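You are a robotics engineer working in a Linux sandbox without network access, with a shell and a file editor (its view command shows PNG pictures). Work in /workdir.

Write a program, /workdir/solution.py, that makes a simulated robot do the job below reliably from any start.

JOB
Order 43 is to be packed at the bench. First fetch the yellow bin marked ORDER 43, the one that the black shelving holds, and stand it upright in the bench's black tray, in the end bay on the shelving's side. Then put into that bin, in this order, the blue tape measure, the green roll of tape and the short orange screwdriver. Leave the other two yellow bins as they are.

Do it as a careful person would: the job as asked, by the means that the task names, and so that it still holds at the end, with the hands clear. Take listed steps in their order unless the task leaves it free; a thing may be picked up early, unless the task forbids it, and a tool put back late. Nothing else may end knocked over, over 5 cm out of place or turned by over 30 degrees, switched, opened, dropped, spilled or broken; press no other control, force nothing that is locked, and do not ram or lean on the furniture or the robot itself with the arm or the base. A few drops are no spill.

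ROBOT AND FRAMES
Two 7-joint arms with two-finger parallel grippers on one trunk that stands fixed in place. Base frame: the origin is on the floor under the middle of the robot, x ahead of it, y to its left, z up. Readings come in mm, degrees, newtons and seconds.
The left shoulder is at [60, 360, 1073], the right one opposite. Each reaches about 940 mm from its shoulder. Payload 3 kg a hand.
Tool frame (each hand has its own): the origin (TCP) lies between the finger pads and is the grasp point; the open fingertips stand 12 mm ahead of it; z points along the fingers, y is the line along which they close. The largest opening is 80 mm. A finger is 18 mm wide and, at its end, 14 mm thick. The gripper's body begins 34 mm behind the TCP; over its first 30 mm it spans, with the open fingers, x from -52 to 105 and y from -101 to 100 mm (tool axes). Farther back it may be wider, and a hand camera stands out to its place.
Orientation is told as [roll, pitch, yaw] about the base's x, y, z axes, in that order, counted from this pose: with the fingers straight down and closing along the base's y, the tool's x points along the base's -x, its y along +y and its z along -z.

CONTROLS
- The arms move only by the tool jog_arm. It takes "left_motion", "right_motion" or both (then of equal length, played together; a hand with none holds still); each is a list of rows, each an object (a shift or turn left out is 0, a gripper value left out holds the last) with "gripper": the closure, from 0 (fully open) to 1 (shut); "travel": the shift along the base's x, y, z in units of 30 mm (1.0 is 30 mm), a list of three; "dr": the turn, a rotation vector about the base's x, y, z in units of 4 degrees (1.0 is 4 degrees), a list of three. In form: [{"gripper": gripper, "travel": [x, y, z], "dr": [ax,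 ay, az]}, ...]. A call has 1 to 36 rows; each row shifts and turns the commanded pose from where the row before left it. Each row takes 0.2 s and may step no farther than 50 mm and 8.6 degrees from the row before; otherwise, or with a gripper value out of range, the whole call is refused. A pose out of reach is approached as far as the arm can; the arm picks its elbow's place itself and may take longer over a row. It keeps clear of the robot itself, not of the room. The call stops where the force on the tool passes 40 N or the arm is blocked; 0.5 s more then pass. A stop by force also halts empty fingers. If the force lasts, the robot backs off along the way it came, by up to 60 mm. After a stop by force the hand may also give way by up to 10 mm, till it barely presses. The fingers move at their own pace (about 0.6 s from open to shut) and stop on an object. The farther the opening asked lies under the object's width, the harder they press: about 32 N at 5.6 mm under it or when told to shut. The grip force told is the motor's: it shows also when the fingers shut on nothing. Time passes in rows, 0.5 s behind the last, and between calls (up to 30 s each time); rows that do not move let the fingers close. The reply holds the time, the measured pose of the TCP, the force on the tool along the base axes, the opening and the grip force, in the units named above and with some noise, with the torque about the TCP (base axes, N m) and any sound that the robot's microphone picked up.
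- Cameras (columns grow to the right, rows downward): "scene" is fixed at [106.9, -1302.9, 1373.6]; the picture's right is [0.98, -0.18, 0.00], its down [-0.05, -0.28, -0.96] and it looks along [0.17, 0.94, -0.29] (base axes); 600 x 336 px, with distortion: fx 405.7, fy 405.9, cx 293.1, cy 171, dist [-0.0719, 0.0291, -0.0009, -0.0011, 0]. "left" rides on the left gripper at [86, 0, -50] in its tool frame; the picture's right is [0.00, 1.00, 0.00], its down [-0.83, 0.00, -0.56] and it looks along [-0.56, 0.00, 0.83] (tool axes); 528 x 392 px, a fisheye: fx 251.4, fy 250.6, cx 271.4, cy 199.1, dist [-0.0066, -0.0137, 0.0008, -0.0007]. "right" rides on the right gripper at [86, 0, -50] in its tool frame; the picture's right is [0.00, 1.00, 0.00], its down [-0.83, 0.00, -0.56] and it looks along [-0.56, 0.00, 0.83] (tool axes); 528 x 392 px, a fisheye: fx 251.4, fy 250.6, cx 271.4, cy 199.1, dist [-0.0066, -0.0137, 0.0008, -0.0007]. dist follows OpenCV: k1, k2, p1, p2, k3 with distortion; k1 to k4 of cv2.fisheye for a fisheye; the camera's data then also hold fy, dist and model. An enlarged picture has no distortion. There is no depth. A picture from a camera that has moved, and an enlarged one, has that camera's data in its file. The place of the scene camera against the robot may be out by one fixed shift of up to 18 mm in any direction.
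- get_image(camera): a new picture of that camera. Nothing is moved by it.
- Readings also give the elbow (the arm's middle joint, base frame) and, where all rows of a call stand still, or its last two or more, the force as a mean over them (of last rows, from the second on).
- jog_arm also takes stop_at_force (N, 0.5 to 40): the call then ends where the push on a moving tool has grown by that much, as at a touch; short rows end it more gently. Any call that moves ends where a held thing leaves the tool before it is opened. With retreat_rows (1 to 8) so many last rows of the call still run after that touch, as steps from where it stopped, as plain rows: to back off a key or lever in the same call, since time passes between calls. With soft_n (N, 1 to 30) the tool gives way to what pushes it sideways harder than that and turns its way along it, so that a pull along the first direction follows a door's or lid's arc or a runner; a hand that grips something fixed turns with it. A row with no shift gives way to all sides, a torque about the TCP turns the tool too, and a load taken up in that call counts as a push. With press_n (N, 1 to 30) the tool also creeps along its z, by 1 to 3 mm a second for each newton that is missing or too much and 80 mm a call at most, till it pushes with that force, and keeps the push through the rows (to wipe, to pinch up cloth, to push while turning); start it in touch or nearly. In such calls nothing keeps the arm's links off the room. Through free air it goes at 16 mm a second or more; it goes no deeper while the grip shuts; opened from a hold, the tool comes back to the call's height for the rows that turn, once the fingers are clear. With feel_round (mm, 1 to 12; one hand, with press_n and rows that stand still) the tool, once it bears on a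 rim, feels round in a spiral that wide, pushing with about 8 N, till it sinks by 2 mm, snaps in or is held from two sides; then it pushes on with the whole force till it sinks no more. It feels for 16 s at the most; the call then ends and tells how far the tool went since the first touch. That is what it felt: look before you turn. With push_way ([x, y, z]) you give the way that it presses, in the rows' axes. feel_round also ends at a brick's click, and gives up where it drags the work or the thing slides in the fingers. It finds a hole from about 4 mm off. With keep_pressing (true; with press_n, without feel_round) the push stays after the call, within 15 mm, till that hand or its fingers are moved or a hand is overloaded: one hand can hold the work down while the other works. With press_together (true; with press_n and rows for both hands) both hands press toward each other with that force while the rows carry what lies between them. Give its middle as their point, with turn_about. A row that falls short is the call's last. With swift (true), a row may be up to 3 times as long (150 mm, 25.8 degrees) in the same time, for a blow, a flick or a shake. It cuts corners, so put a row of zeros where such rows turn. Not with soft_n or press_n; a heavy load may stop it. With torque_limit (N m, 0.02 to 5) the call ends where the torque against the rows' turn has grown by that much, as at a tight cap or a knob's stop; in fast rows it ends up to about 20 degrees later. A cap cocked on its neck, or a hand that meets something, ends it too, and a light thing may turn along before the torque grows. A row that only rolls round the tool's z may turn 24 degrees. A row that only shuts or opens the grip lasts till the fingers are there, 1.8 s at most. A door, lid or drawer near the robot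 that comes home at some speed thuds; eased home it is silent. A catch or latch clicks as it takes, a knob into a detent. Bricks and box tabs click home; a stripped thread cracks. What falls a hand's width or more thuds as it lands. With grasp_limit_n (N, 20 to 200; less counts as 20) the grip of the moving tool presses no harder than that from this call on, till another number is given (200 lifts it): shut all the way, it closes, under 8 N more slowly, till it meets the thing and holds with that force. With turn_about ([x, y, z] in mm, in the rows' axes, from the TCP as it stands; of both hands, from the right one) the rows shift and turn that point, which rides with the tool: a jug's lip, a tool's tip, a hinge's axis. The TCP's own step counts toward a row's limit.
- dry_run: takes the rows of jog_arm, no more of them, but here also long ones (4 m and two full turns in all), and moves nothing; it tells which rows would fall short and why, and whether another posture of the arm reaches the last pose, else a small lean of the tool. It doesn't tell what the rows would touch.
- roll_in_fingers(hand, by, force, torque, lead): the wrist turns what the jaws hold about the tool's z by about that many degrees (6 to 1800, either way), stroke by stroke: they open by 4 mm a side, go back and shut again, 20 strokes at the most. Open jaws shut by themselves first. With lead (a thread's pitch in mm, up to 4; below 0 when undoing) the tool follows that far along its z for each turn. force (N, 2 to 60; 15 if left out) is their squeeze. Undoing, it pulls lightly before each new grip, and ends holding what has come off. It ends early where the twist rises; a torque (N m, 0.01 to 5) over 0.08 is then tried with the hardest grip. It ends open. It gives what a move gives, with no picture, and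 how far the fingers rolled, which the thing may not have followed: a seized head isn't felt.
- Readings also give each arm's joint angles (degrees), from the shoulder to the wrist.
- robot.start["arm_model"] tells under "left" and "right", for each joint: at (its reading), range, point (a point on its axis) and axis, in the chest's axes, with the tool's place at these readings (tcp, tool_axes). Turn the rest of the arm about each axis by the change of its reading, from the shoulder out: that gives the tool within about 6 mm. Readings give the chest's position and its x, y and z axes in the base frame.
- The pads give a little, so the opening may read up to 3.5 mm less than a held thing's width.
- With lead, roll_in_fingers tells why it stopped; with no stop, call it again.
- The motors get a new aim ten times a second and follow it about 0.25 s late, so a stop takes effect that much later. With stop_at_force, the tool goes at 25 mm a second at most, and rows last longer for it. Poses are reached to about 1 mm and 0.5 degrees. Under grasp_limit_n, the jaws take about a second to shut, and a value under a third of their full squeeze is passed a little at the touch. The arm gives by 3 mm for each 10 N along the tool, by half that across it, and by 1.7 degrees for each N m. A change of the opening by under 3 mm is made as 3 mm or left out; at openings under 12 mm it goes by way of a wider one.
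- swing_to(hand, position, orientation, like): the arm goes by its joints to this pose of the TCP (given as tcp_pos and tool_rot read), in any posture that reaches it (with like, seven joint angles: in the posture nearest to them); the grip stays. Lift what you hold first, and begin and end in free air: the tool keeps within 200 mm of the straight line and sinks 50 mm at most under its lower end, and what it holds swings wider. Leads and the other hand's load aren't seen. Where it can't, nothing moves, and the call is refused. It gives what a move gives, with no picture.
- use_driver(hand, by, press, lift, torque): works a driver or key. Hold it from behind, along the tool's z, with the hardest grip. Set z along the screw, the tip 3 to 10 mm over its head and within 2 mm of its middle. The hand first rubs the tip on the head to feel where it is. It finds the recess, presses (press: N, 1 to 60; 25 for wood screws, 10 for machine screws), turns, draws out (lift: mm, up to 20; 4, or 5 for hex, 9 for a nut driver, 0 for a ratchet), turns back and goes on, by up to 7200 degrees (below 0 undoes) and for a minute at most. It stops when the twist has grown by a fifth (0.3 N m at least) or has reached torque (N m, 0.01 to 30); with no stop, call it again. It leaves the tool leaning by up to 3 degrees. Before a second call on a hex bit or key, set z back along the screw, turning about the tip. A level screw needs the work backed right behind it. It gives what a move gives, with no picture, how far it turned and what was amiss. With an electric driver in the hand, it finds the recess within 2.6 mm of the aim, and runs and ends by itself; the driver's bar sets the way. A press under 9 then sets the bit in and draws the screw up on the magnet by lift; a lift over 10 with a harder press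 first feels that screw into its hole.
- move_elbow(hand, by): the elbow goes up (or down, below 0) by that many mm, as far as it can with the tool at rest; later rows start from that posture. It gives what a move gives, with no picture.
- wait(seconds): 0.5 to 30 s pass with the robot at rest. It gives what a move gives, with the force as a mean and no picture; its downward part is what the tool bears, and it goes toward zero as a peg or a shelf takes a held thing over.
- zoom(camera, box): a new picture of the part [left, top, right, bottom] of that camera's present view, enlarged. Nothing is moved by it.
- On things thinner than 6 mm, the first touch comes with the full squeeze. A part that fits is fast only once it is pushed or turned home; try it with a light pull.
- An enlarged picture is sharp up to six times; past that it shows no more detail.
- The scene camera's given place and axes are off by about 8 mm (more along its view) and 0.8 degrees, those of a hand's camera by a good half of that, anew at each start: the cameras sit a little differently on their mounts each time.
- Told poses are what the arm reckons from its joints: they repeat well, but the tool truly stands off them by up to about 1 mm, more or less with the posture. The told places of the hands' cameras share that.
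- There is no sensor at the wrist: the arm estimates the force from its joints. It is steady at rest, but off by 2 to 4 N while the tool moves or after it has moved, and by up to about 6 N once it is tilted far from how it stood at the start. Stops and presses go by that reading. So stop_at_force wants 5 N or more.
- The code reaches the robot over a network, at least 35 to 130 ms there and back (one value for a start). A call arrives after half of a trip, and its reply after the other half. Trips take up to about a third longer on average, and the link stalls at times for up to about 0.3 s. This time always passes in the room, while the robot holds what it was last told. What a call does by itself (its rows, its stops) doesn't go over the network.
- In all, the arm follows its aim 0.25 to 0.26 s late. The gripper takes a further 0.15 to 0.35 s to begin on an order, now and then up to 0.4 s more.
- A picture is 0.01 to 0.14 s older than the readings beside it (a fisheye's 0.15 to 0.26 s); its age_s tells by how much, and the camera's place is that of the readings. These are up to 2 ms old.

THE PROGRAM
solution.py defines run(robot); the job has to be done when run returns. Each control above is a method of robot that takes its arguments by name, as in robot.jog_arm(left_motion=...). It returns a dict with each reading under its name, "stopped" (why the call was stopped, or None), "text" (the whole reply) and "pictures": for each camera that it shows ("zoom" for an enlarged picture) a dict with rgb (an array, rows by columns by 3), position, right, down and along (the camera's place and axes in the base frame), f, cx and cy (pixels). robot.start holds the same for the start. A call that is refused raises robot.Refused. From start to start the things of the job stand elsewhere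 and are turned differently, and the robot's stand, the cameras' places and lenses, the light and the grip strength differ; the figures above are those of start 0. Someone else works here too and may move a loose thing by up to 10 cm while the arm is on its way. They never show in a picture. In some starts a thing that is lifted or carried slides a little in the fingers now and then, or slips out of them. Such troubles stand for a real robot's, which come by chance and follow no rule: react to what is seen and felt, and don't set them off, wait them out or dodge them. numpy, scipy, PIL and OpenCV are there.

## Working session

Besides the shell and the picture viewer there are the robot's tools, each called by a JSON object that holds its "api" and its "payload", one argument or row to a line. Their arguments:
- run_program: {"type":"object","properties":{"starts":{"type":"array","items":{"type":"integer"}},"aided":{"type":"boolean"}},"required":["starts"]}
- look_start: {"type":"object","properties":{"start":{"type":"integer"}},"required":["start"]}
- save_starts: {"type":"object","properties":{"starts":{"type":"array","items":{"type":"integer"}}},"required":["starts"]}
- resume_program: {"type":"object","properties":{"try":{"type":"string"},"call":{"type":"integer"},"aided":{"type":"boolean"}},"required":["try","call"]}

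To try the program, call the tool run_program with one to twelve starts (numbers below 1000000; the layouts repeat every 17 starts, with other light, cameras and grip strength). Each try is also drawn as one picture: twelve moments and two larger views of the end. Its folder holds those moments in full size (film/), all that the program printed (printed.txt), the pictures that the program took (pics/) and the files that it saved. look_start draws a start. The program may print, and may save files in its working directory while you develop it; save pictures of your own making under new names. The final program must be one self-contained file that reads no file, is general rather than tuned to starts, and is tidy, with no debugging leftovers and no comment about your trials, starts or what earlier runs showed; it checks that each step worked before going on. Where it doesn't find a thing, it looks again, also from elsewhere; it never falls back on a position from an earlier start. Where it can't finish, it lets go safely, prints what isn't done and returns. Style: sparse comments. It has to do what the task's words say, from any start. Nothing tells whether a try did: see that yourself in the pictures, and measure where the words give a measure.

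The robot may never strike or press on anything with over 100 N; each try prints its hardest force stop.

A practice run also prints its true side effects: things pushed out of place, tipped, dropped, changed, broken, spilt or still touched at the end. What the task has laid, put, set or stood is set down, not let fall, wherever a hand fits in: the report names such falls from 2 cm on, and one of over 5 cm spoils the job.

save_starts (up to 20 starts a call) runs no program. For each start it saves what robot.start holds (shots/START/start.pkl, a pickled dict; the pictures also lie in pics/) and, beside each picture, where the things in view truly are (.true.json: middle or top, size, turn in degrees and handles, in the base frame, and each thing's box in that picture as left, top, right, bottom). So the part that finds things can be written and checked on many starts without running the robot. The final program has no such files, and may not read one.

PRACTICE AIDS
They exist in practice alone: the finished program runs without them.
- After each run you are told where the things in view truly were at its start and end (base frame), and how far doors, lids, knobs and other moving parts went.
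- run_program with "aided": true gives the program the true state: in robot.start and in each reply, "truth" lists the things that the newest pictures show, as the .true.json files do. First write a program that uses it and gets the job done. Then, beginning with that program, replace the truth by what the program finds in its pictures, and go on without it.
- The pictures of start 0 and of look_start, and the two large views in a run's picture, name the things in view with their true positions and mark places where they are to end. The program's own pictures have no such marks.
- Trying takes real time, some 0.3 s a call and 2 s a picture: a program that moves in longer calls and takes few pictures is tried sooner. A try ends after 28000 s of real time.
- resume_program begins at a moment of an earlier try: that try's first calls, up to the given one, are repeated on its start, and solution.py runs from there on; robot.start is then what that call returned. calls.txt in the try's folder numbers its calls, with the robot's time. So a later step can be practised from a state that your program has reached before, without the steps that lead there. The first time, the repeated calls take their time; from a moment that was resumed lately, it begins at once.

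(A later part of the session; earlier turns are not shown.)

View /workdir/pics/m_scene0.png

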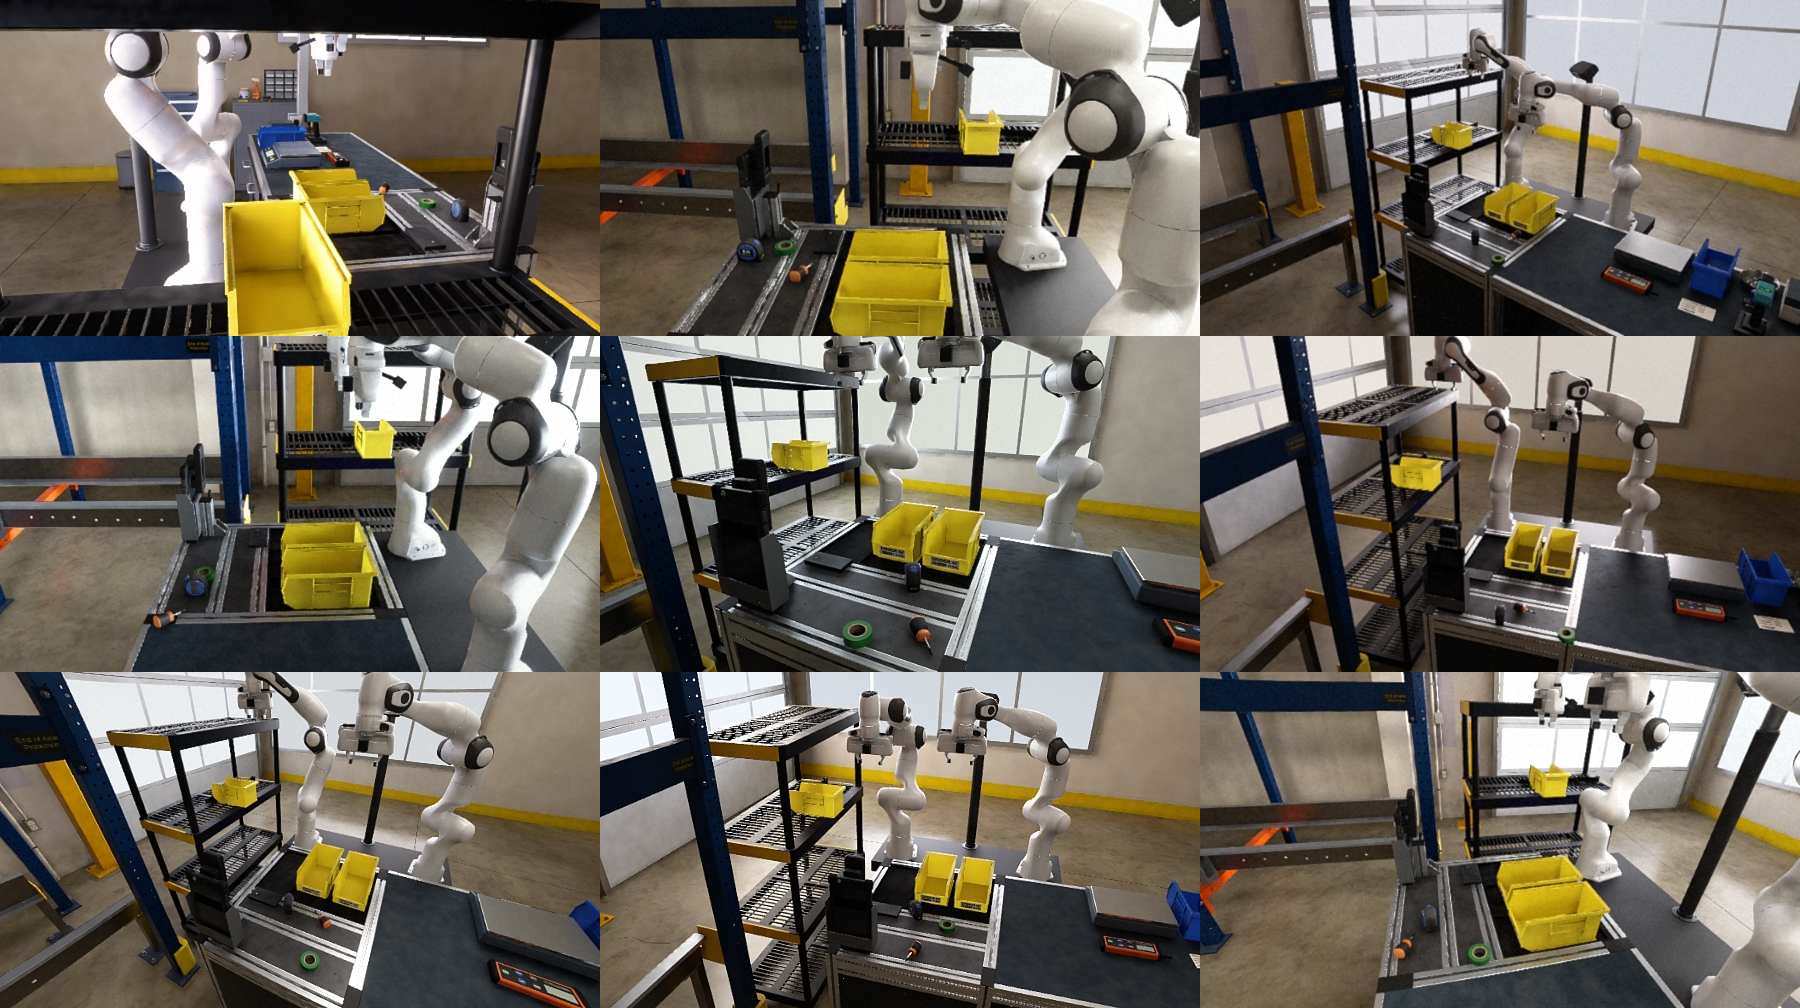

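View /workdir/pics/m_scene1.png

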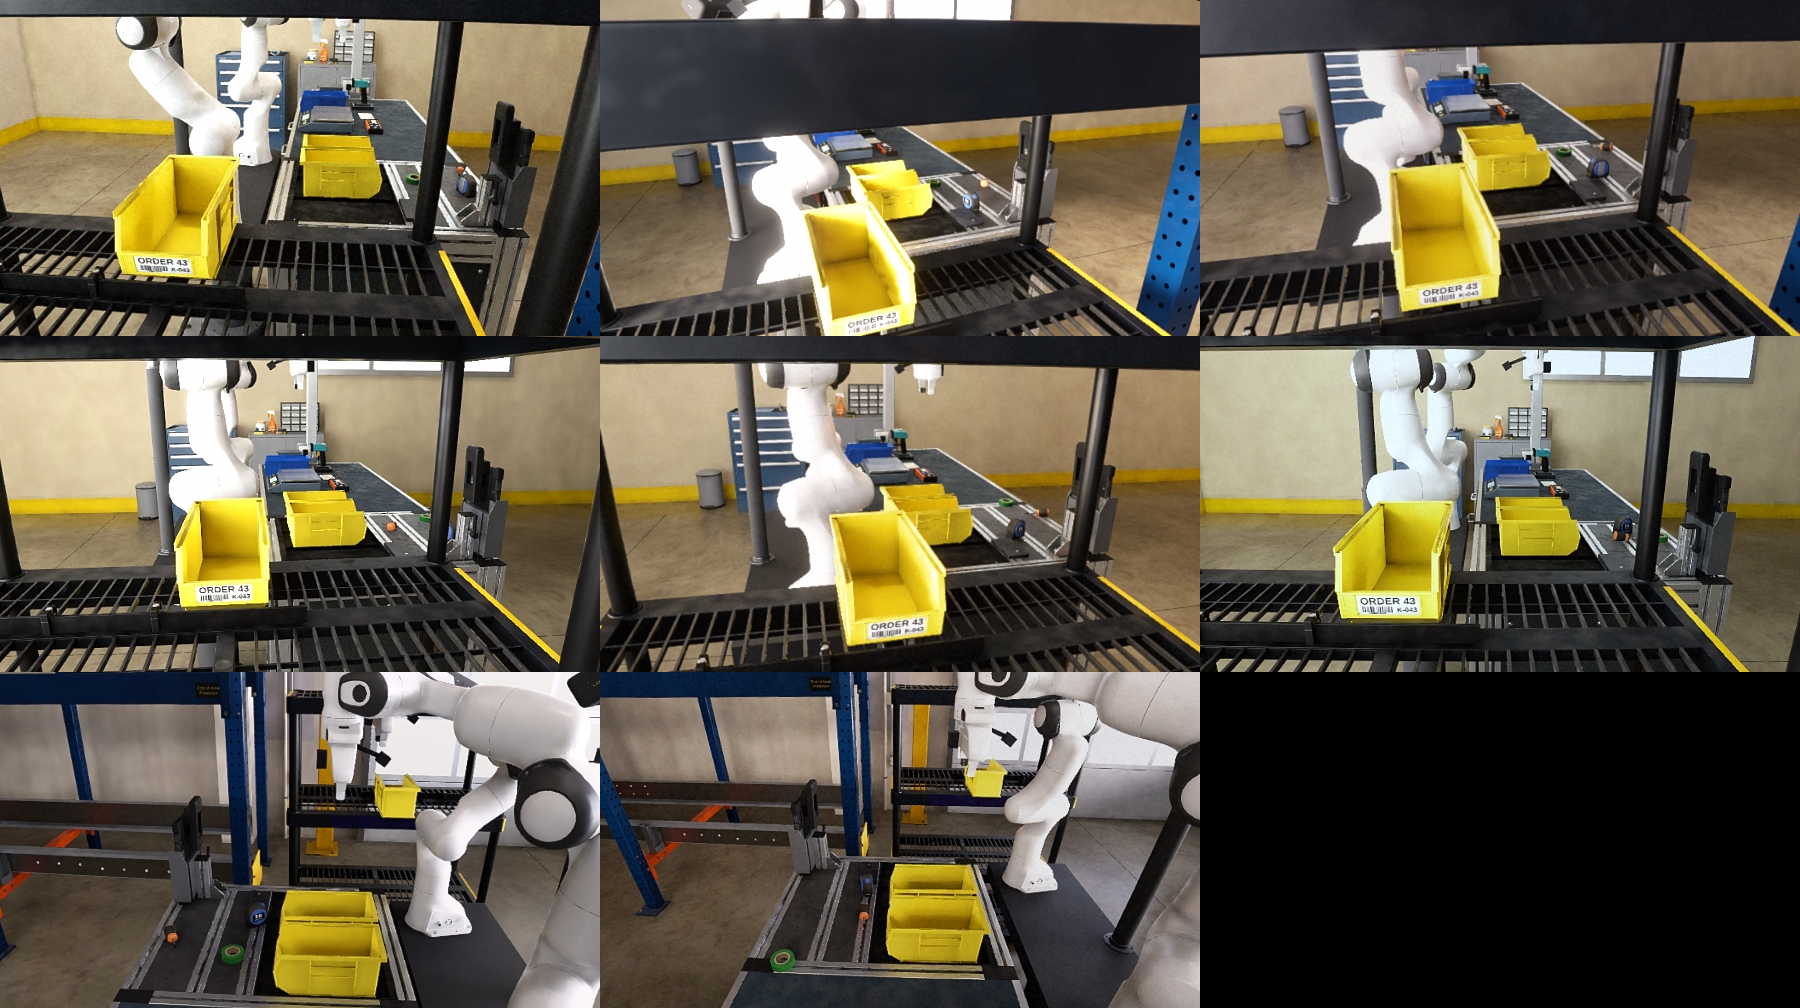

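View /workdir/pics/m_right0.png

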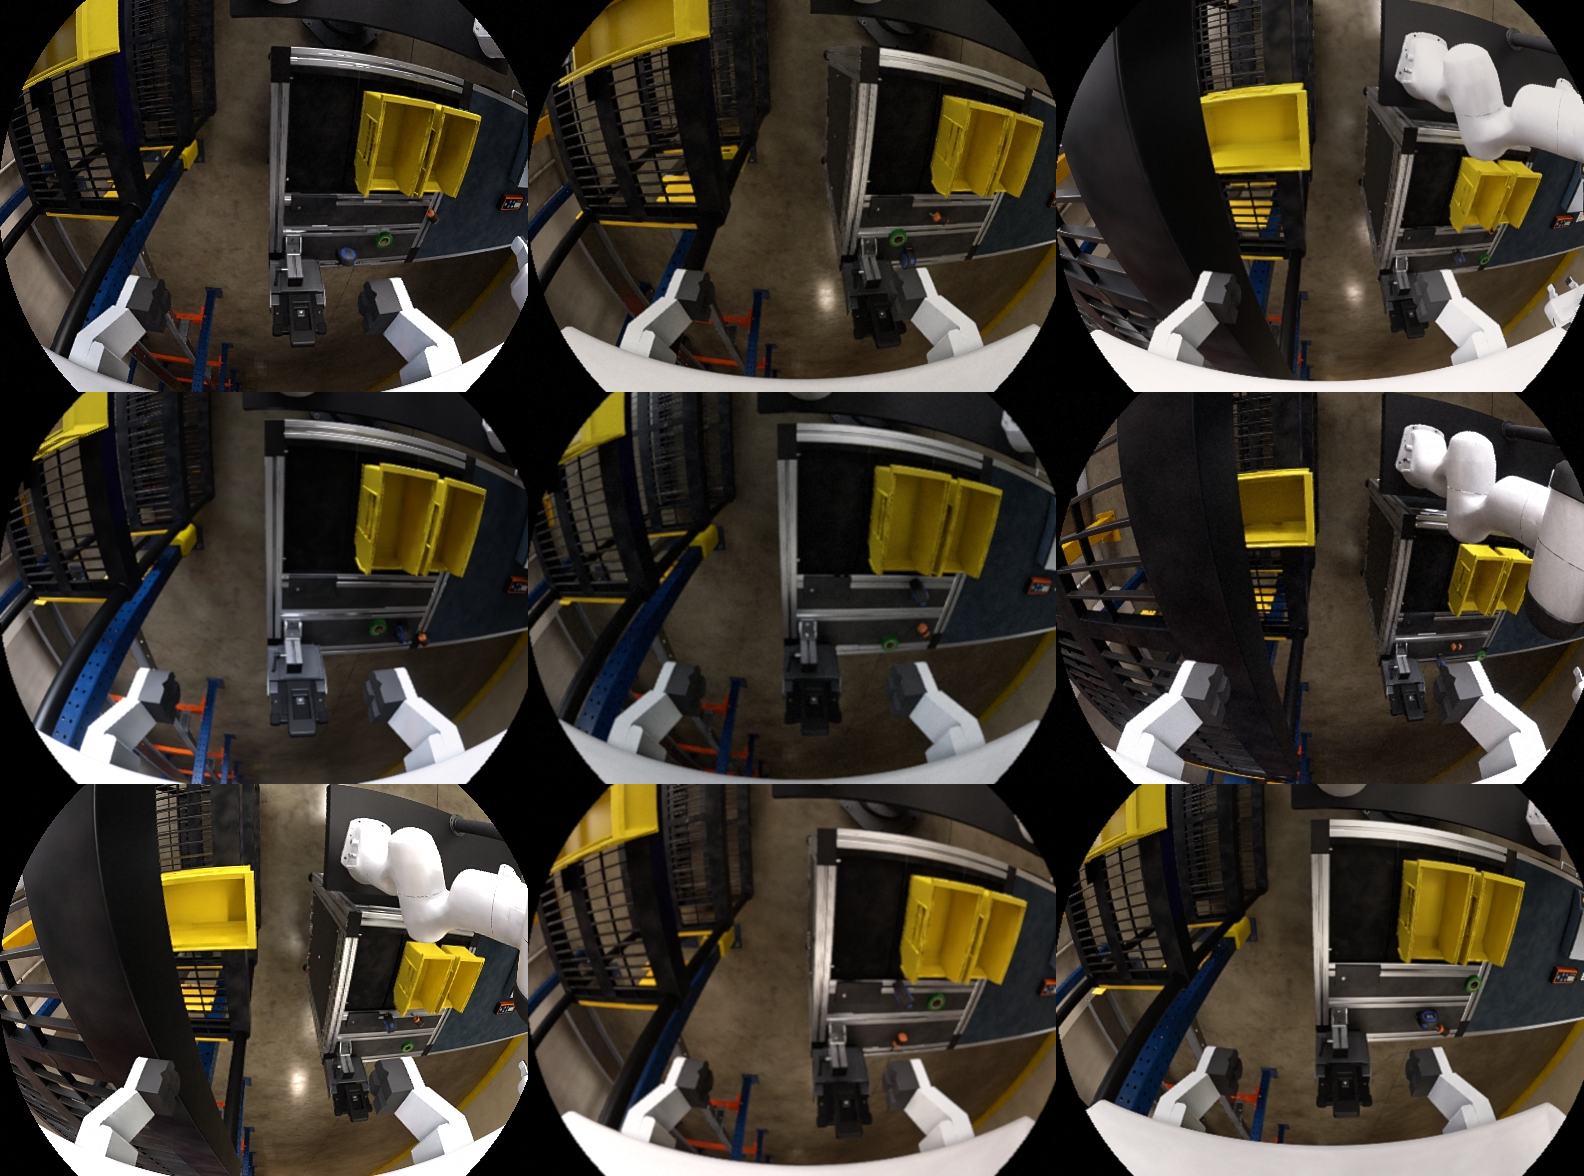

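View /workdir/pics/m_left0.png

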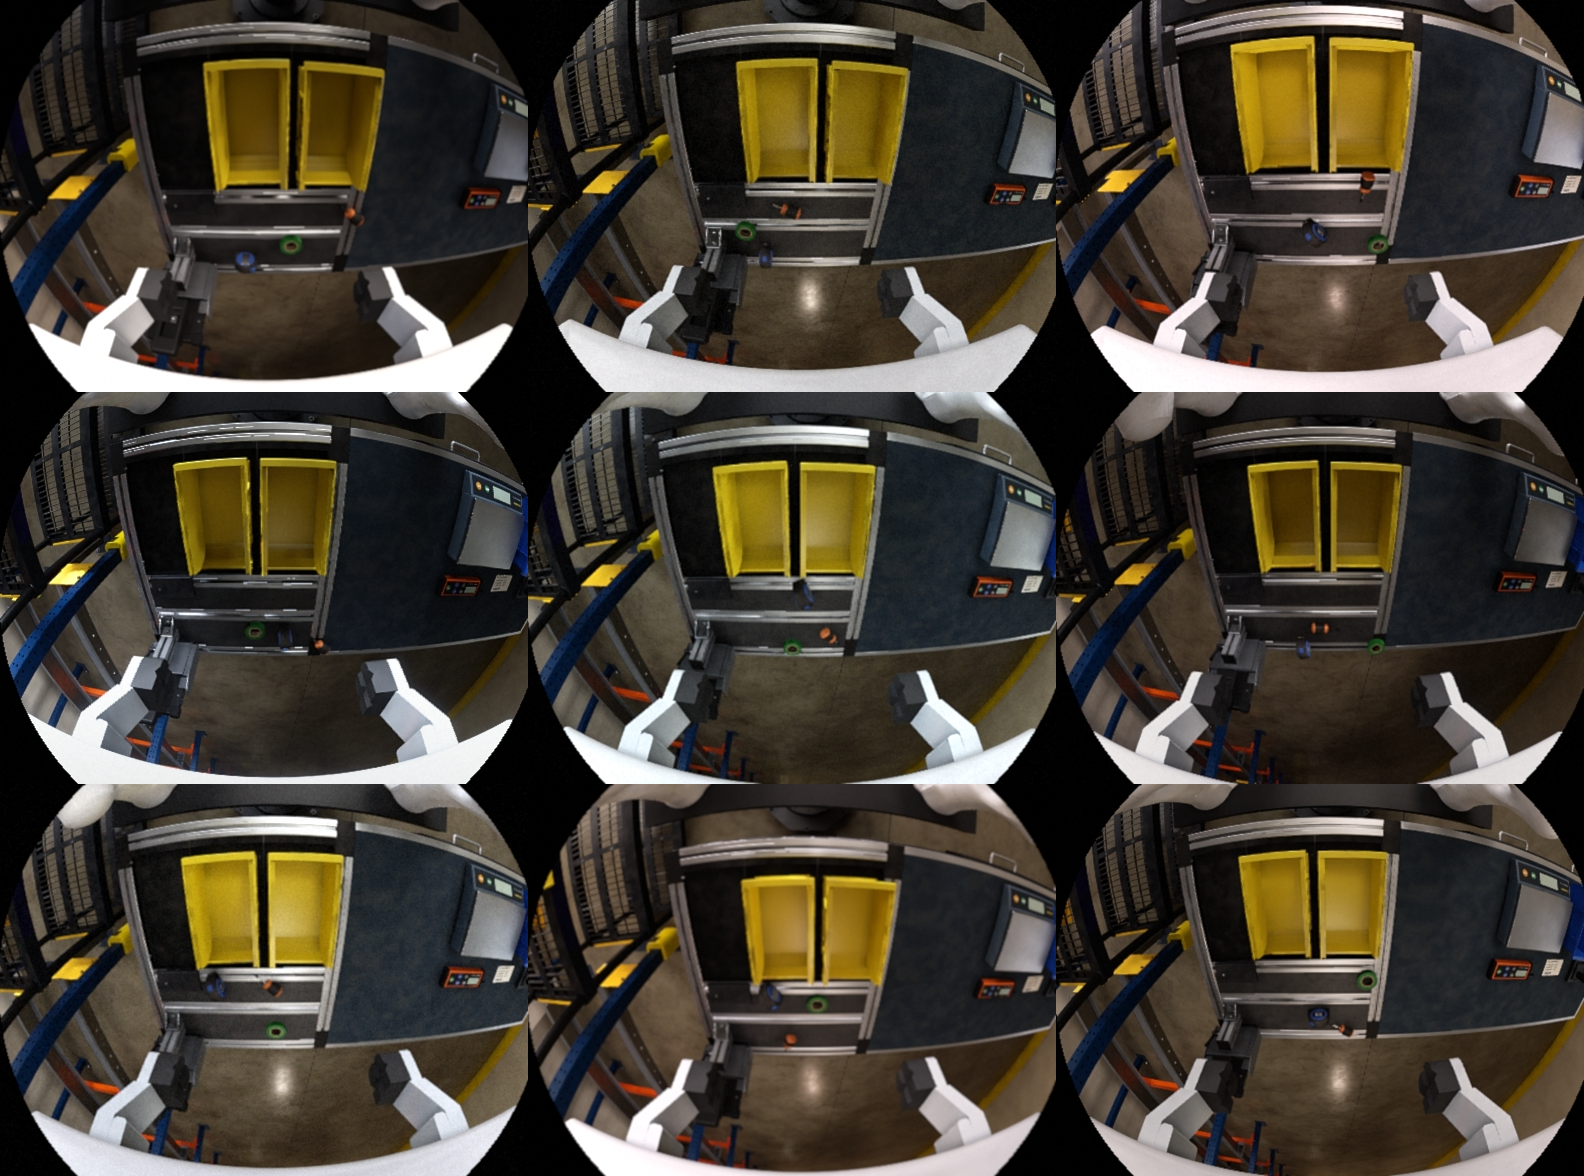

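```bash
cd /workdir; cat > solution.py <<'E'
import numpy as np, pickle

def project(pic, P):
    d = np.asarray(P, float) - pic['position']
    x, y, z = d @ pic['right'], d @ pic['down'], d @ pic['along']
    return pic['cx'] + pic['f'] * x / z, pic['cy'] + pic['f'] * y / z

def run(robot):
    tr = {t['name']: t for t in robot.start['truth']} if isinstance(robot.start['truth'], list) else None
    print(robot.start['truth'])
    pic = robot.start['pictures']['scene']
    out = []
    for P, w in [(tr['parts bin']['centre'], 250), (tr['parts bin']['centre'], 700), (np.array(tr['right tray bay']['top']) + [60, 100, 40], 450)]:
        u, v = project(pic, P)
        r = w * pic['f'] / np.linalg.norm(np.array(P) - pic['position'])
        box = [max(0, u - r), max(0, v - r * .7), min(600, u + r), min(336, v + r * .7)]
        z = robot.zoom(camera='scene', box=[int(b) for b in box])
        print(z['text'])
        print({k: (v if k != 'rgb' else v.shape) for k, v in z['pictures']['zoom'].items()})
        out.append(z['pictures']['zoom'])
    for box in ([200, 130, 400, 280], [230, 200, 318, 265]):
        z = robot.zoom(camera='left', box=box)
        print(z['text'])
        print({k: (v if k != 'rgb' else v.shape) for k, v in z['pictures']['zoom'].items()})
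E
```

```text
(no output)
```

{"api": "run_program", "payload": {
  "starts": [4,1],
  "aided": true
}}

```text
start 4: the program ran to its end; ended at 1 s after 5 calls; force stops 0; side effects: none; picture: runs/002_start4/film.png
truly, at the start (base frame, mm): parts bin middle [120.0, -833.0, 1061.0], turned -179.0 degrees; right tray bay top [433.0, -306.0, 814.0], turned -90.0 degrees; tape measure middle [643.0, -29.0, 859.0], turned 28.0 degrees; insulating tape middle [877.0, -63.0, 835.0], turned -63.0 degrees; stubby screwdriver middle [831.0, 67.0, 842.0], turned 41.0 degrees
truly, at the end (base frame, mm): parts bin middle [120.0, -833.0, 1061.0], turned -179.0 degrees; right tray bay top [433.0, -306.0, 814.0], turned -90.0 degrees; tape measure middle [643.0, -29.0, 859.0], turned 28.0 degrees; insulating tape middle [877.0, -63.0, 835.0], turned -63.0 degrees; stubby screwdriver middle [831.0, 67.0, 842.0], turned 41.0 degrees
[{'name': 'parts bin', 'centre': [120.0, -833.0, 1061.0], 'size': [142.0, 269.0, 127.0], 'yaw': -179.0, 'tilt': 0, 'foot_top_z': [998.0, 1125.0]}, {'name': 'right tray bay', 'top': [433.0, -306.0, 814.0], 'size': [158.0, 326.0], 'yaw': -90.0}, {'name': 'tape measure', 'centre': [643.0, -29.0, 859.0], 'size': [72.0, 32.0, 67.0], 'yaw': 28.0, 'tilt': 1, 'foot_top_z': [826.0, 893.0]}, {'name': 'insulating tape', 'centre': [877.0, -63.0, 835.0], 'size': [62.0, 62.0, 19.0], 'yaw': -63.0, 'tilt': 0, 'foot_top_z': [826.0, 845.0]}, {'name': 'stubby screwdriver', 'centre': [831.0, 67.0, 842.0], 'size': [95.0, 36.0, 33.0], 'yaw': 41.0, 'tilt': 0, 'foot_top_z': [826.0, 859.0], 'handles': [[811.0, 50.0, 842.0]]}]
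5.00 times; it has an f, cx and cy of its own
{'position': array([1323.9,  213. , 1289.7]), 'right': array([-0.4137,  0.9104,  0.    ]), 'down': array([ 0.2866,  0.1302, -0.9492]), 'along': array([-0.8641, -0.3926, -0.3148]), 'f': 1506.7, 'cx': 758.8, 'cy': 431.8, 'age_s': 0.058, 'rgb': (332, 600, 3)}
1.75 times; it has an f, cx and cy of its own
{'position': array([1323.9,  213. , 1289.7]), 'right': array([-0.4137,  0.9104,  0.    ]), 'down': array([ 0.2866,  0.1302, -0.9492]), 'along': array([-0.8641, -0.3926, -0.3148]), 'f': 527.2, 'cx': 464.1, 'cy': 261.1, 'age_s': 0.055, 'rgb': (332, 600, 3)}
1.75 times; it has an f, cx and cy of its own
{'position': array([1323.9,  213. , 1289.7]), 'right': array([-0.4137,  0.9104,  0.    ]), 'down': array([ 0.2866,  0.1302, -0.9492]), 'along': array([-0.8641, -0.3926, -0.3148]), 'f': 528.7, 'cx': 320.8, 'cy': 101.3, 'age_s': 0.061, 'rgb': (332, 600, 3)}
2.36 times; it has an f, cx and cy of its own
{'position': array([ 246.6,  -37.2, 1422.4]), 'right': array([-1.8e-03,  1.0e+00,  4.0e-04]), 'down': array([0.8272, 0.0013, 0.5619]), 'along': array([ 0.5619,  0.0013, -0.8272]), 'f': 592.1, 'cx': 179.6, 'cy': 246.7, 'age_s': 0.238, 'rgb': (528, 528, 3)}
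5.79 times; it has an f, cx and cy of its own
{'position': array([ 246.7,  -37.2, 1422.4]), 'right': array([-1.9e-03,  1.0e+00,  4.0e-04]), 'down': array([0.8272, 0.0013, 0.5619]), 'along': array([ 0.5619,  0.0014, -0.8272]), 'f': 1456.4, 'cx': 247.9, 'cy': 62.4, 'age_s': 0.234, 'rgb': (528, 528, 3)}

start 1: the program ran to its end; ended at 1 s after 5 calls; force stops 0; side effects: none; picture: runs/002_start1/film.png
truly, at the start (base frame, mm): parts bin middle [170.0, -783.0, 1061.0], turned -179.0 degrees; right tray bay top [483.0, -256.0, 814.0], turned -90.0 degrees; tape measure middle [906.0, -148.0, 859.0], turned 177.0 degrees; yellow bin top [170.0, -769.0, 1002.0], turned -179.0 degrees; insulating tape middle [816.0, -205.0, 835.0], turned 103.0 degrees; stubby screwdriver middle [730.0, -87.0, 842.0], turned -109.0 degrees
truly, at the end (base frame, mm): parts bin middle [170.0, -783.0, 1061.0], turned -179.0 degrees; right tray bay top [483.0, -256.0, 814.0], turned -90.0 degrees; tape measure middle [906.0, -148.0, 859.0], turned 177.0 degrees; yellow bin top [170.0, -769.0, 1002.0], turned -179.0 degrees; insulating tape middle [816.0, -205.0, 835.0], turned 103.0 degrees; stubby screwdriver middle [730.0, -87.0, 842.0], turned -109.0 degrees
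[{'name': 'parts bin', 'centre': [170.0, -783.0, 1061.0], 'size': [142.0, 269.0, 127.0], 'yaw': -179.0, 'tilt': 0, 'foot_top_z': [998.0, 1125.0]}, {'name': 'right tray bay', 'top': [483.0, -256.0, 814.0], 'size': [158.0, 326.0], 'yaw': -90.0}, {'name': 'tape measure', 'centre': [906.0, -148.0, 859.0], 'size': [72.0, 32.0, 67.0], 'yaw': 177.0, 'tilt': 1, 'foot_top_z': [826.0, 893.0]}, {'name': 'yellow bin', 'top': [170.0, -769.0, 1002.0], 'size': [117.0, 210.0], 'yaw': -179.0}, {'name': 'insulating tape', 'centre': [816.0, -205.0, 835.0], 'size': [62.0, 62.0, 19.0], 'yaw': 103.0, 'tilt': 0, 'foot_top_z': [826.0, 845.0]}, {'name': 'stubby screwdriver', 'centre': [730.0, -87.0, 842.0], 'size': [95.0, 36.0, 33.0], 'yaw': -109.0, 'tilt': 0, 'foot_top_z': [826.0, 859.0], 'handles': [[738.0, -62.0, 842.0]]}]
3.91 times; it has an f, cx and cy of its own
{'position': array([ 418.3,  887.8, 1541.8]), 'right': array([-0.9981, -0.0609,  0.    ]), 'down': array([-0.0224,  0.3676, -0.9297]), 'along': array([ 0.0566, -0.928 , -0.3682]), 'f': 1650.0, 'cx': -39.2, 'cy': 323.8, 'age_s': 0.046, 'rgb': (332, 600, 3)}
1.37 times; it has an f, cx and cy of its own
{'position': array([ 418.3,  887.8, 1541.8]), 'right': array([-0.9981, -0.0609,  0.    ]), 'down': array([-0.0224,  0.3676, -0.9297]), 'along': array([ 0.0566, -0.928 , -0.3682]), 'f': 578.9, 'cx': 177.7, 'cy': 223.1, 'age_s': 0.022, 'rgb': (332, 600, 3)}
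1.77 times; it has an f, cx and cy of its own
{'position': array([ 418.3,  887.8, 1541.8]), 'right': array([-0.9981, -0.0609,  0.    ]), 'down': array([-0.0224,  0.3676, -0.9297]), 'along': array([ 0.0566, -0.928 , -0.3682]), 'f': 746.6, 'cx': 339.0, 'cy': 33.7, 'age_s': 0.045, 'rgb': (332, 600, 3)}
2.36 times; it has an f, cx and cy of its own
{'position': array([ 320.1,  -47.7, 1387. ]), 'right': array([-0.0031,  1.    ,  0.0012]), 'down': array([0.8266, 0.0019, 0.5628]), 'along': array([ 0.5628,  0.0027, -0.8266]), 'f': 592.1, 'cx': 179.6, 'cy': 246.7, 'age_s': 0.211, 'rgb': (528, 528, 3)}
5.79 times; it has an f, cx and cy of its own
{'position': array([ 320.1,  -47.7, 1387. ]), 'right': array([-0.0031,  1.    ,  0.0011]), 'down': array([0.8266, 0.0019, 0.5628]), 'along': array([ 0.5628,  0.0027, -0.8266]), 'f': 1456.4, 'cx': 247.9, 'cy': 62.4, 'age_s': 0.21, 'rgb': (528, 528, 3)}
```

```bash
cd /workdir; ls -R runs/002_start4; cat runs/002_start4/calls.txt; cat > mont.py <<'E'
import sys, cv2, numpy as np
def mont(out, cols, files, scale=1.0):
    ims=[cv2.imread(f) for f in files]
    ims=[cv2.resize(i,None,fx=scale,fy=scale,interpolation=cv2.INTER_CUBIC if scale>1 else cv2.INTER_AREA) for i in ims]
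    h=max(i.shape[0] for i in ims); w=max(i.shape[1] for i in ims)
    rows=(len(ims)+cols-1)//cols
    M=np.zeros((rows*h,cols*w,3),np.uint8)
    for k,i in enumerate(ims):
        M[k//cols*h:k//cols*h+i.shape[0],k%cols*w:k%cols*w+i.shape[1]]=i
        cv2.putText(M,files[k].split('/')[-1][:-4],(k%cols*w+3,k//cols*h+12),0,0.4,(0,255,255),1)
    cv2.imwrite(out,M)
if __name__=='__main__':
    mont(sys.argv[1],int(sys.argv[2]),sys.argv[4:],float(sys.argv[3]))
E
python3 mont.py pics/a.png 2 1.5 runs/002_start4/pics/00[123]*zoom*.png runs/002_start1/pics/00[123]*zoom*.png;  python3 mont.py pics/b.png 2 1.3 runs/002_start4/pics/00[45]*zoom*.png runs/002_start1/pics/00[45]*zoom*.png
```

```text
runs/002_start4:
calls.txt
film
film.png
pics
printed.txt
solution.py

runs/002_start4/film:
00_0s.png
01_0s.png
02_0s.png
03_0s.png
04_0s.png
05_0s.png
06_1s.png
07_1s.png
08_1s.png
09_1s.png
10_1s.png
11_1s.png

runs/002_start4/pics:
000_left.json
000_left.png
000_right.json
000_right.png
000_scene.json
000_scene.png
001_zoom.json
001_zoom.png
002_zoom.json
002_zoom.png
003_zoom.json
003_zoom.png
004_zoom.json
004_zoom.png
005_zoom.json
005_zoom.png
1 0.1 s zoom
2 0.2 s zoom
3 0.4 s zoom
4 0.5 s zoom
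5 0.6 s zoom
```

View /workdir/pics/a.png

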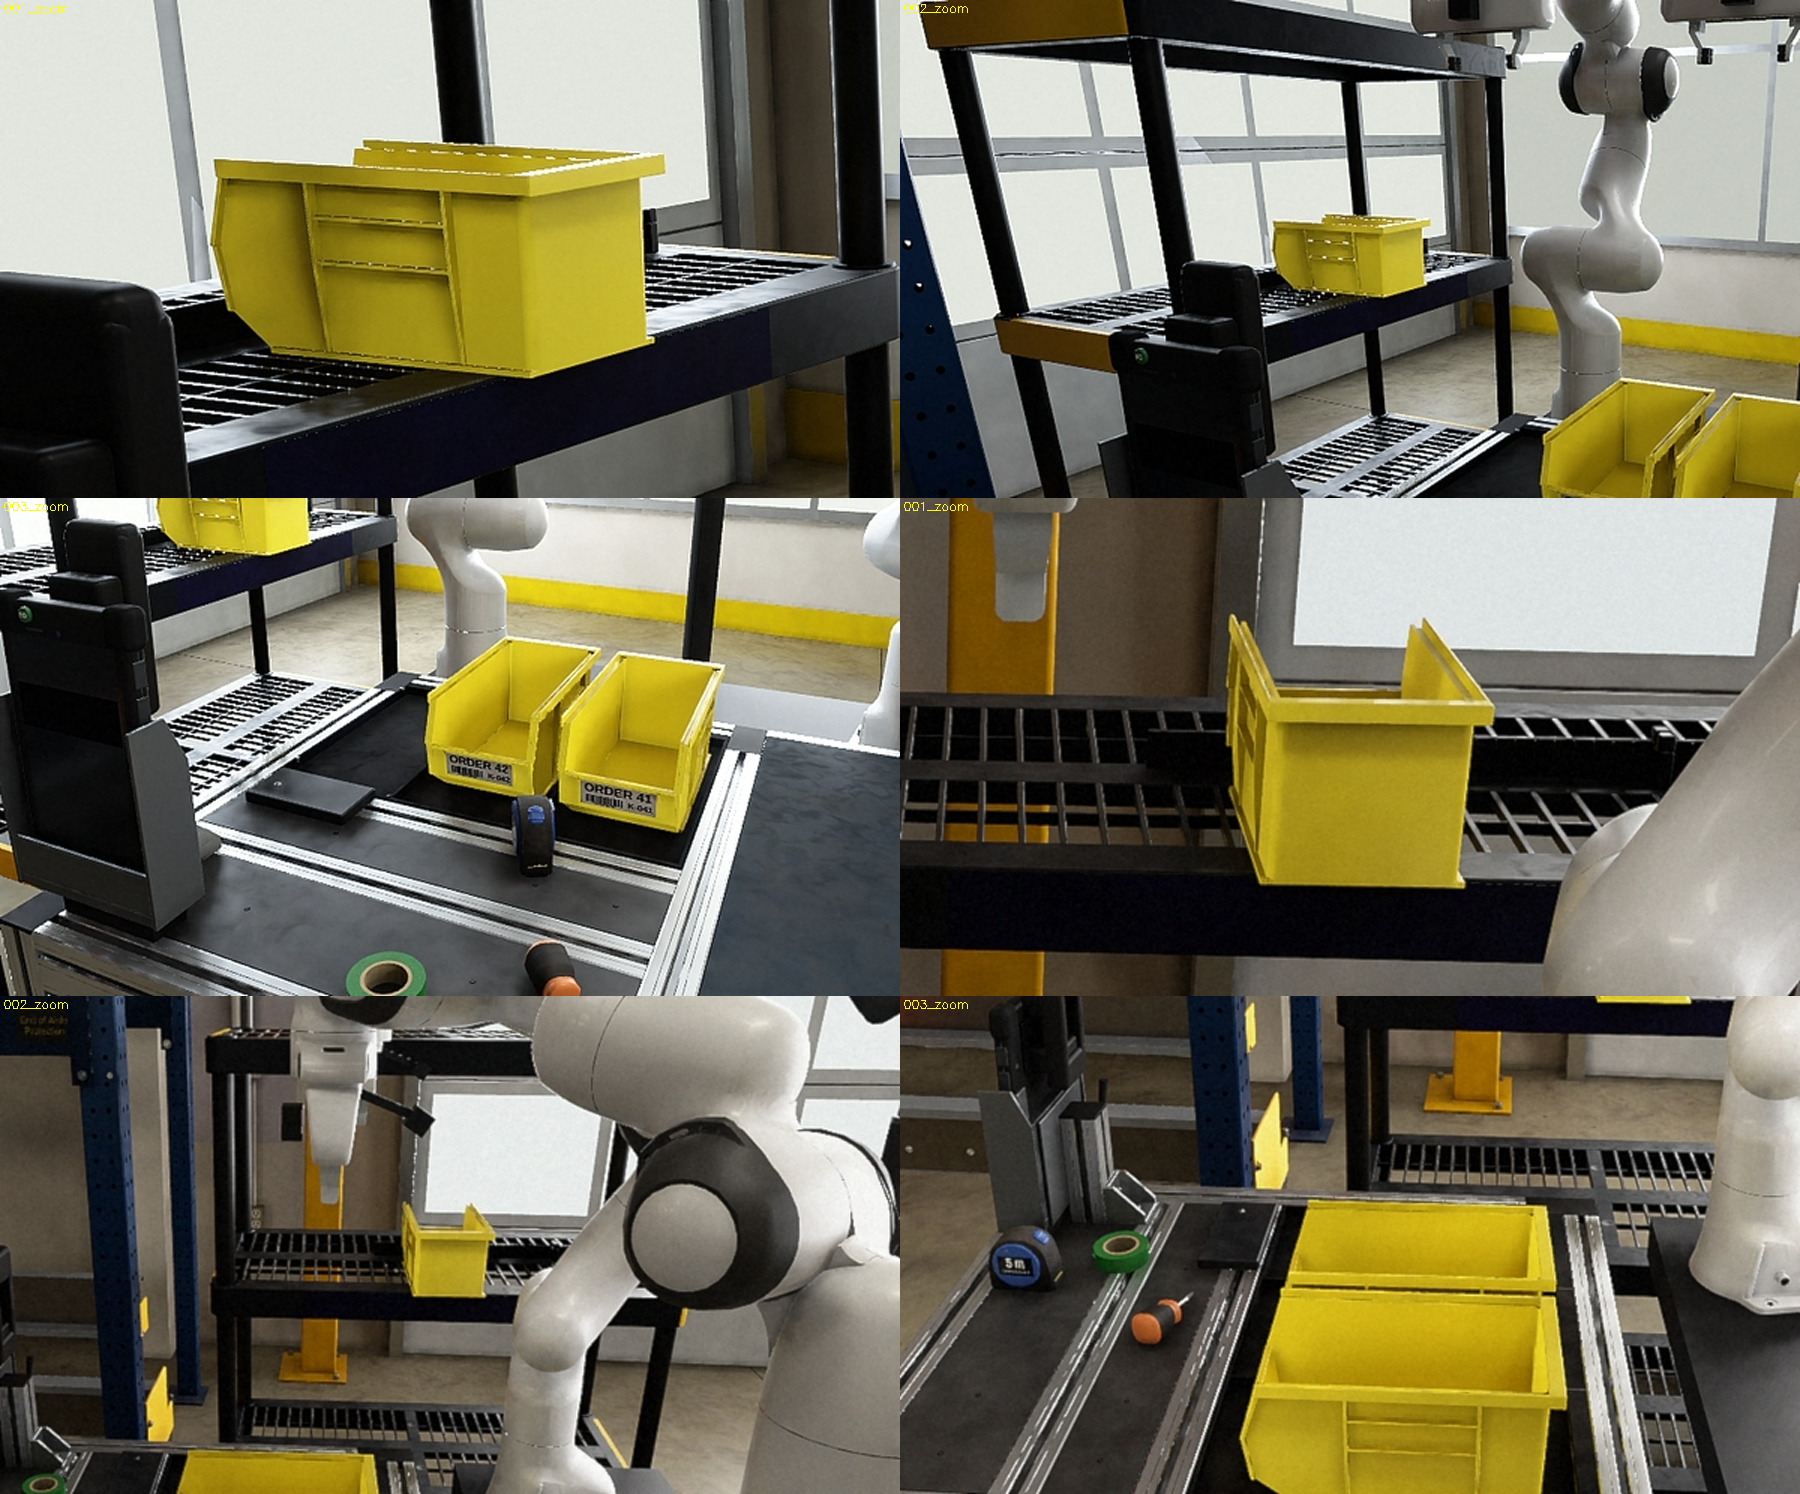

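View /workdir/pics/b.png

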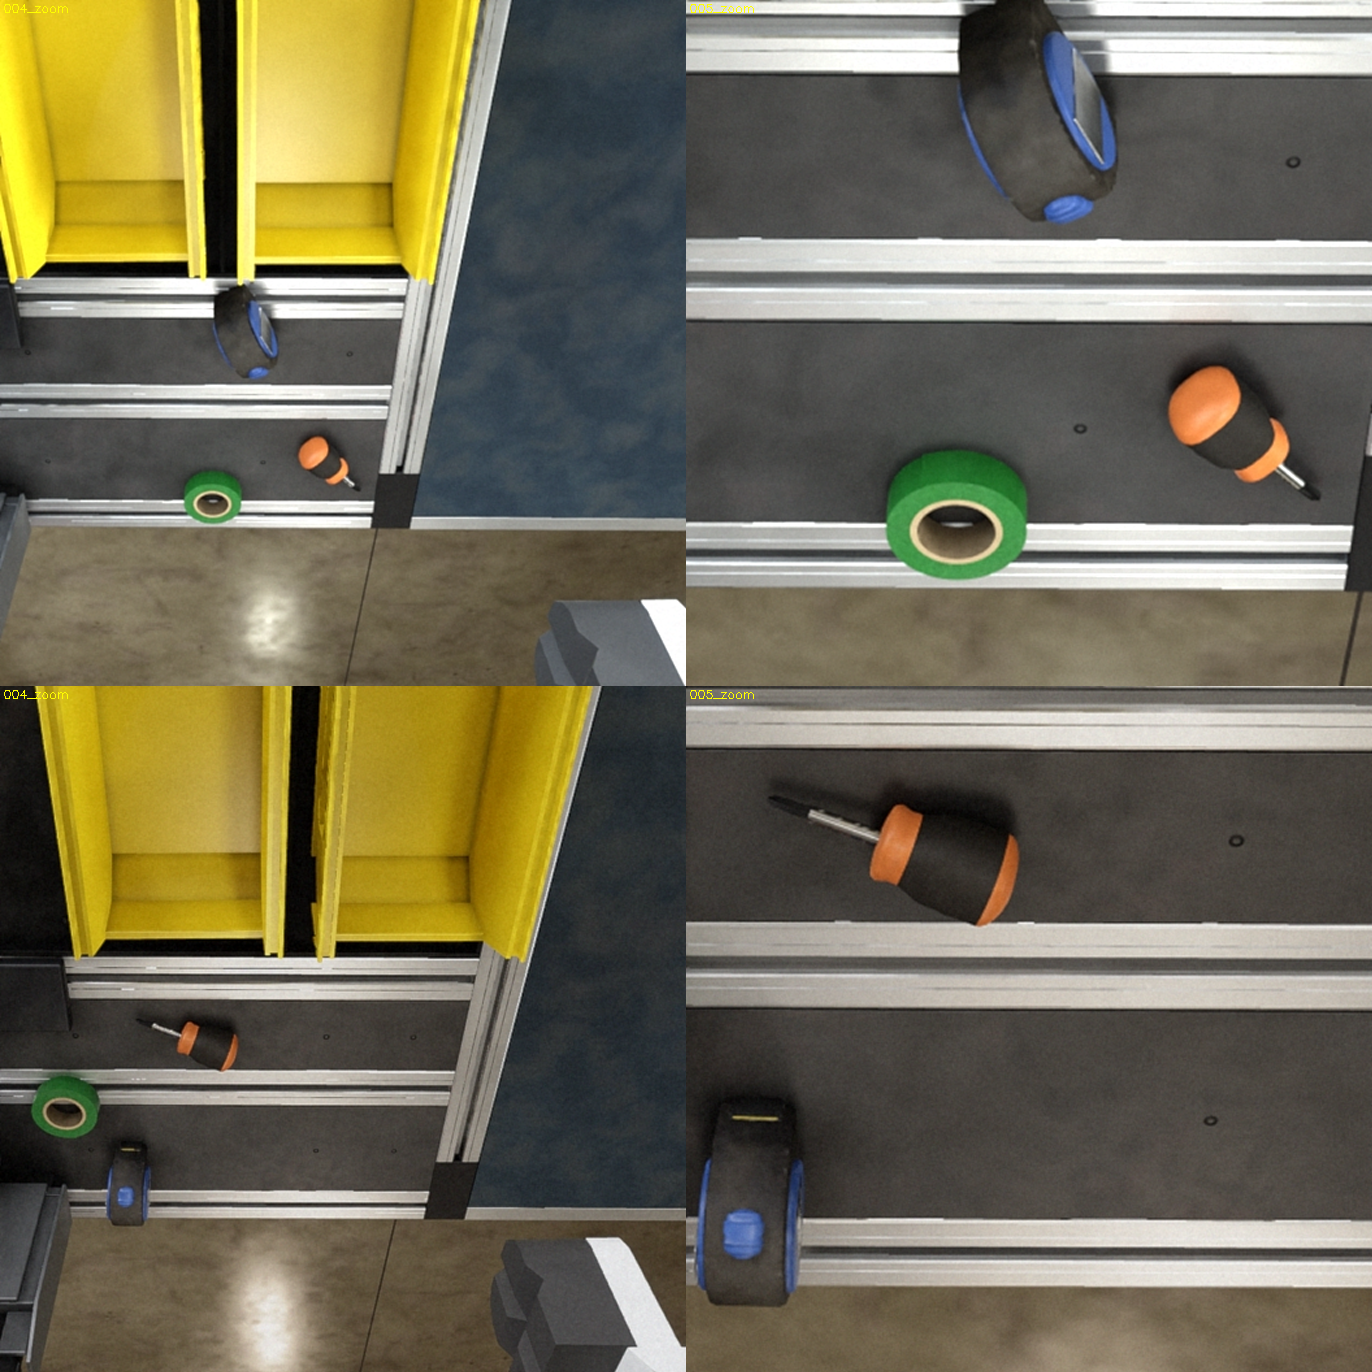

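```bash
cd /workdir; cat > lib.py <<'E'
import numpy as np, cv2, json, pickle
from scipy.spatial.transform import Rotation as Rot
def loadpic(path):
    p=json.load(open(path[:-4]+'.json'))
    for k in ('position','right','down','along','dist'):
        if k in p: p[k]=np.array(p[k],float)
    p['rgb']=cv2.imread(path)[:,:,::-1].copy()
    return p
def axes(p): return np.array([p['right'],p['down'],p['along']])
def project(p,P):
    c=(np.asarray(P,float)-p['position'])@axes(p).T
    x,y,z=c[...,0],c[...,1],c[...,2]
    m=p.get('model')
    if m=='fisheye':
        r=np.hypot(x,y)+1e-9; t=np.arctan2(r,z); k=p['dist']
        td=t*(1+k[0]*t**2+k[1]*t**4+k[2]*t**6+k[3]*t**8)
        a,b=td*x/r,td*y/r
    else:
        a,b=x/z,y/z
        if m=='radial':
            k1,k2,p1,p2,k3=p['dist']; r2=a*a+b*b; g=1+k1*r2+k2*r2*r2+k3*r2**3
            a,b=a*g+2*p1*a*b+p2*(r2+2*a*a), b*g+p1*(r2+2*b*b)+2*p2*a*b
    return np.stack([p['cx']+p['f']*a,p['cy']+p.get('fy',p['f'])*b],-1)
def ray(p,uv):
    uv=np.asarray(uv,float)
    a=(uv[...,0]-p['cx'])/p['f']; b=(uv[...,1]-p['cy'])/p.get('fy',p['f'])
    m=p.get('model')
    if m=='fisheye':
        td=np.hypot(a,b)+1e-9; t=td.copy(); k=p['dist']
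        for _ in range(10): t=td/(1+k[0]*t**2+k[1]*t**4+k[2]*t**6+k[3]*t**8)
        c=np.stack([np.sin(t)*a/td,np.sin(t)*b/td,np.cos(t)],-1)
    else:
        if m=='radial':
            q=cv2.undistortPoints(np.stack([a,b],-1).reshape(-1,1,2),np.eye(3),p['dist']).reshape(uv.shape); a,b=q[...,0],q[...,1]
        c=np.stack([a,b,np.ones_like(a)],-1); c/=np.linalg.norm(c,axis=-1,keepdims=True)
    return c@axes(p)
def hit(p,uv,ax,val):
    d=ray(p,uv); t=(val-p['position'][ax])/d[...,ax]
    return p['position']+d*t[...,None] if d.ndim>1 else p['position']+d*t
def tri(obs):
    A=np.zeros((3,3)); b=np.zeros(3)
    for p,uv in obs:
        d=ray(p,uv); M=np.eye(3)-np.outer(d,d); A+=M; b+=M@p['position']
    X=np.linalg.solve(A,b)
    return X,[np.round(np.linalg.norm(np.cross(X-p['position'],ray(p,uv))),1) for p,uv in obs]
E
python3 -c "
from lib import *
np.set_printoptions(precision=0,suppress=True)
p=loadpic('runs/002_start1/pics/002_zoom.png')
for n,uv in dict(topL_top=(207,1040),topL_bot=(207,1072),midL_top=(213,1283),midL_bot=(213,1312),midR=(686,1305),binBL=(416,1296),binBR=(483,1296),postL=(224,1150),postLr=(235,1150)).items():
    print(n,hit(p,(uv[0]/1.5,(uv[1]-996)/1.5),1,-660))
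p=loadpic('runs/002_start4/pics/002_zoom.png')
for n,uv in dict(top_bot=(1130,35),top_bot_far=(1505,78),top_top_far=(1505,48),mid_top_far=(1510,260),bin=(1385,296),bin2=(1424,286)).items():
    print(n,hit(p,((uv[0]-900)/1.5,(uv[1])/1.5),1,-710))
p=loadpic('runs/002_start4/pics/001_zoom.png')
for n,uv in dict(bin=(530,377),bin2=(653,342),e1=(200,463),e2=(890,265),lip=(527,175)).items():
    print(n,hit(p,((uv[0])/1.5,(uv[1])/1.5),2,998))
"
python3 mont.py pics/a.png 2 1.5 shots/{2,5,6,12}/pics/000_scene.png
```

```text
topL_top [ 614. -660. 1458.]
topL_bot [ 616. -660. 1405.]
midL_top [ 614. -660. 1022.]
midL_bot [ 615. -660.  964.]
midR [-261. -660.  997.]
binBL [ 233. -660. 1004.]
binBR [ 109. -660. 1007.]
postL [ 589. -660. 1272.]
postLr [ 569. -660. 1272.]
top_bot [ 624. -710. 1396.]
top_bot_far [-239. -710. 1393.]
top_top_far [-243. -710. 1452.]
mid_top_far [-234. -710. 1008.]
bin [ 207. -710. 1006.]
bin2 [  91. -710. 1004.]
bin [ 182. -734.  998.]
bin2 [  50. -735.  998.]
e1 [ 444. -748.  998.]
e2 [-318. -761.  998.]
lip [ -714. -1458.   998.]
```

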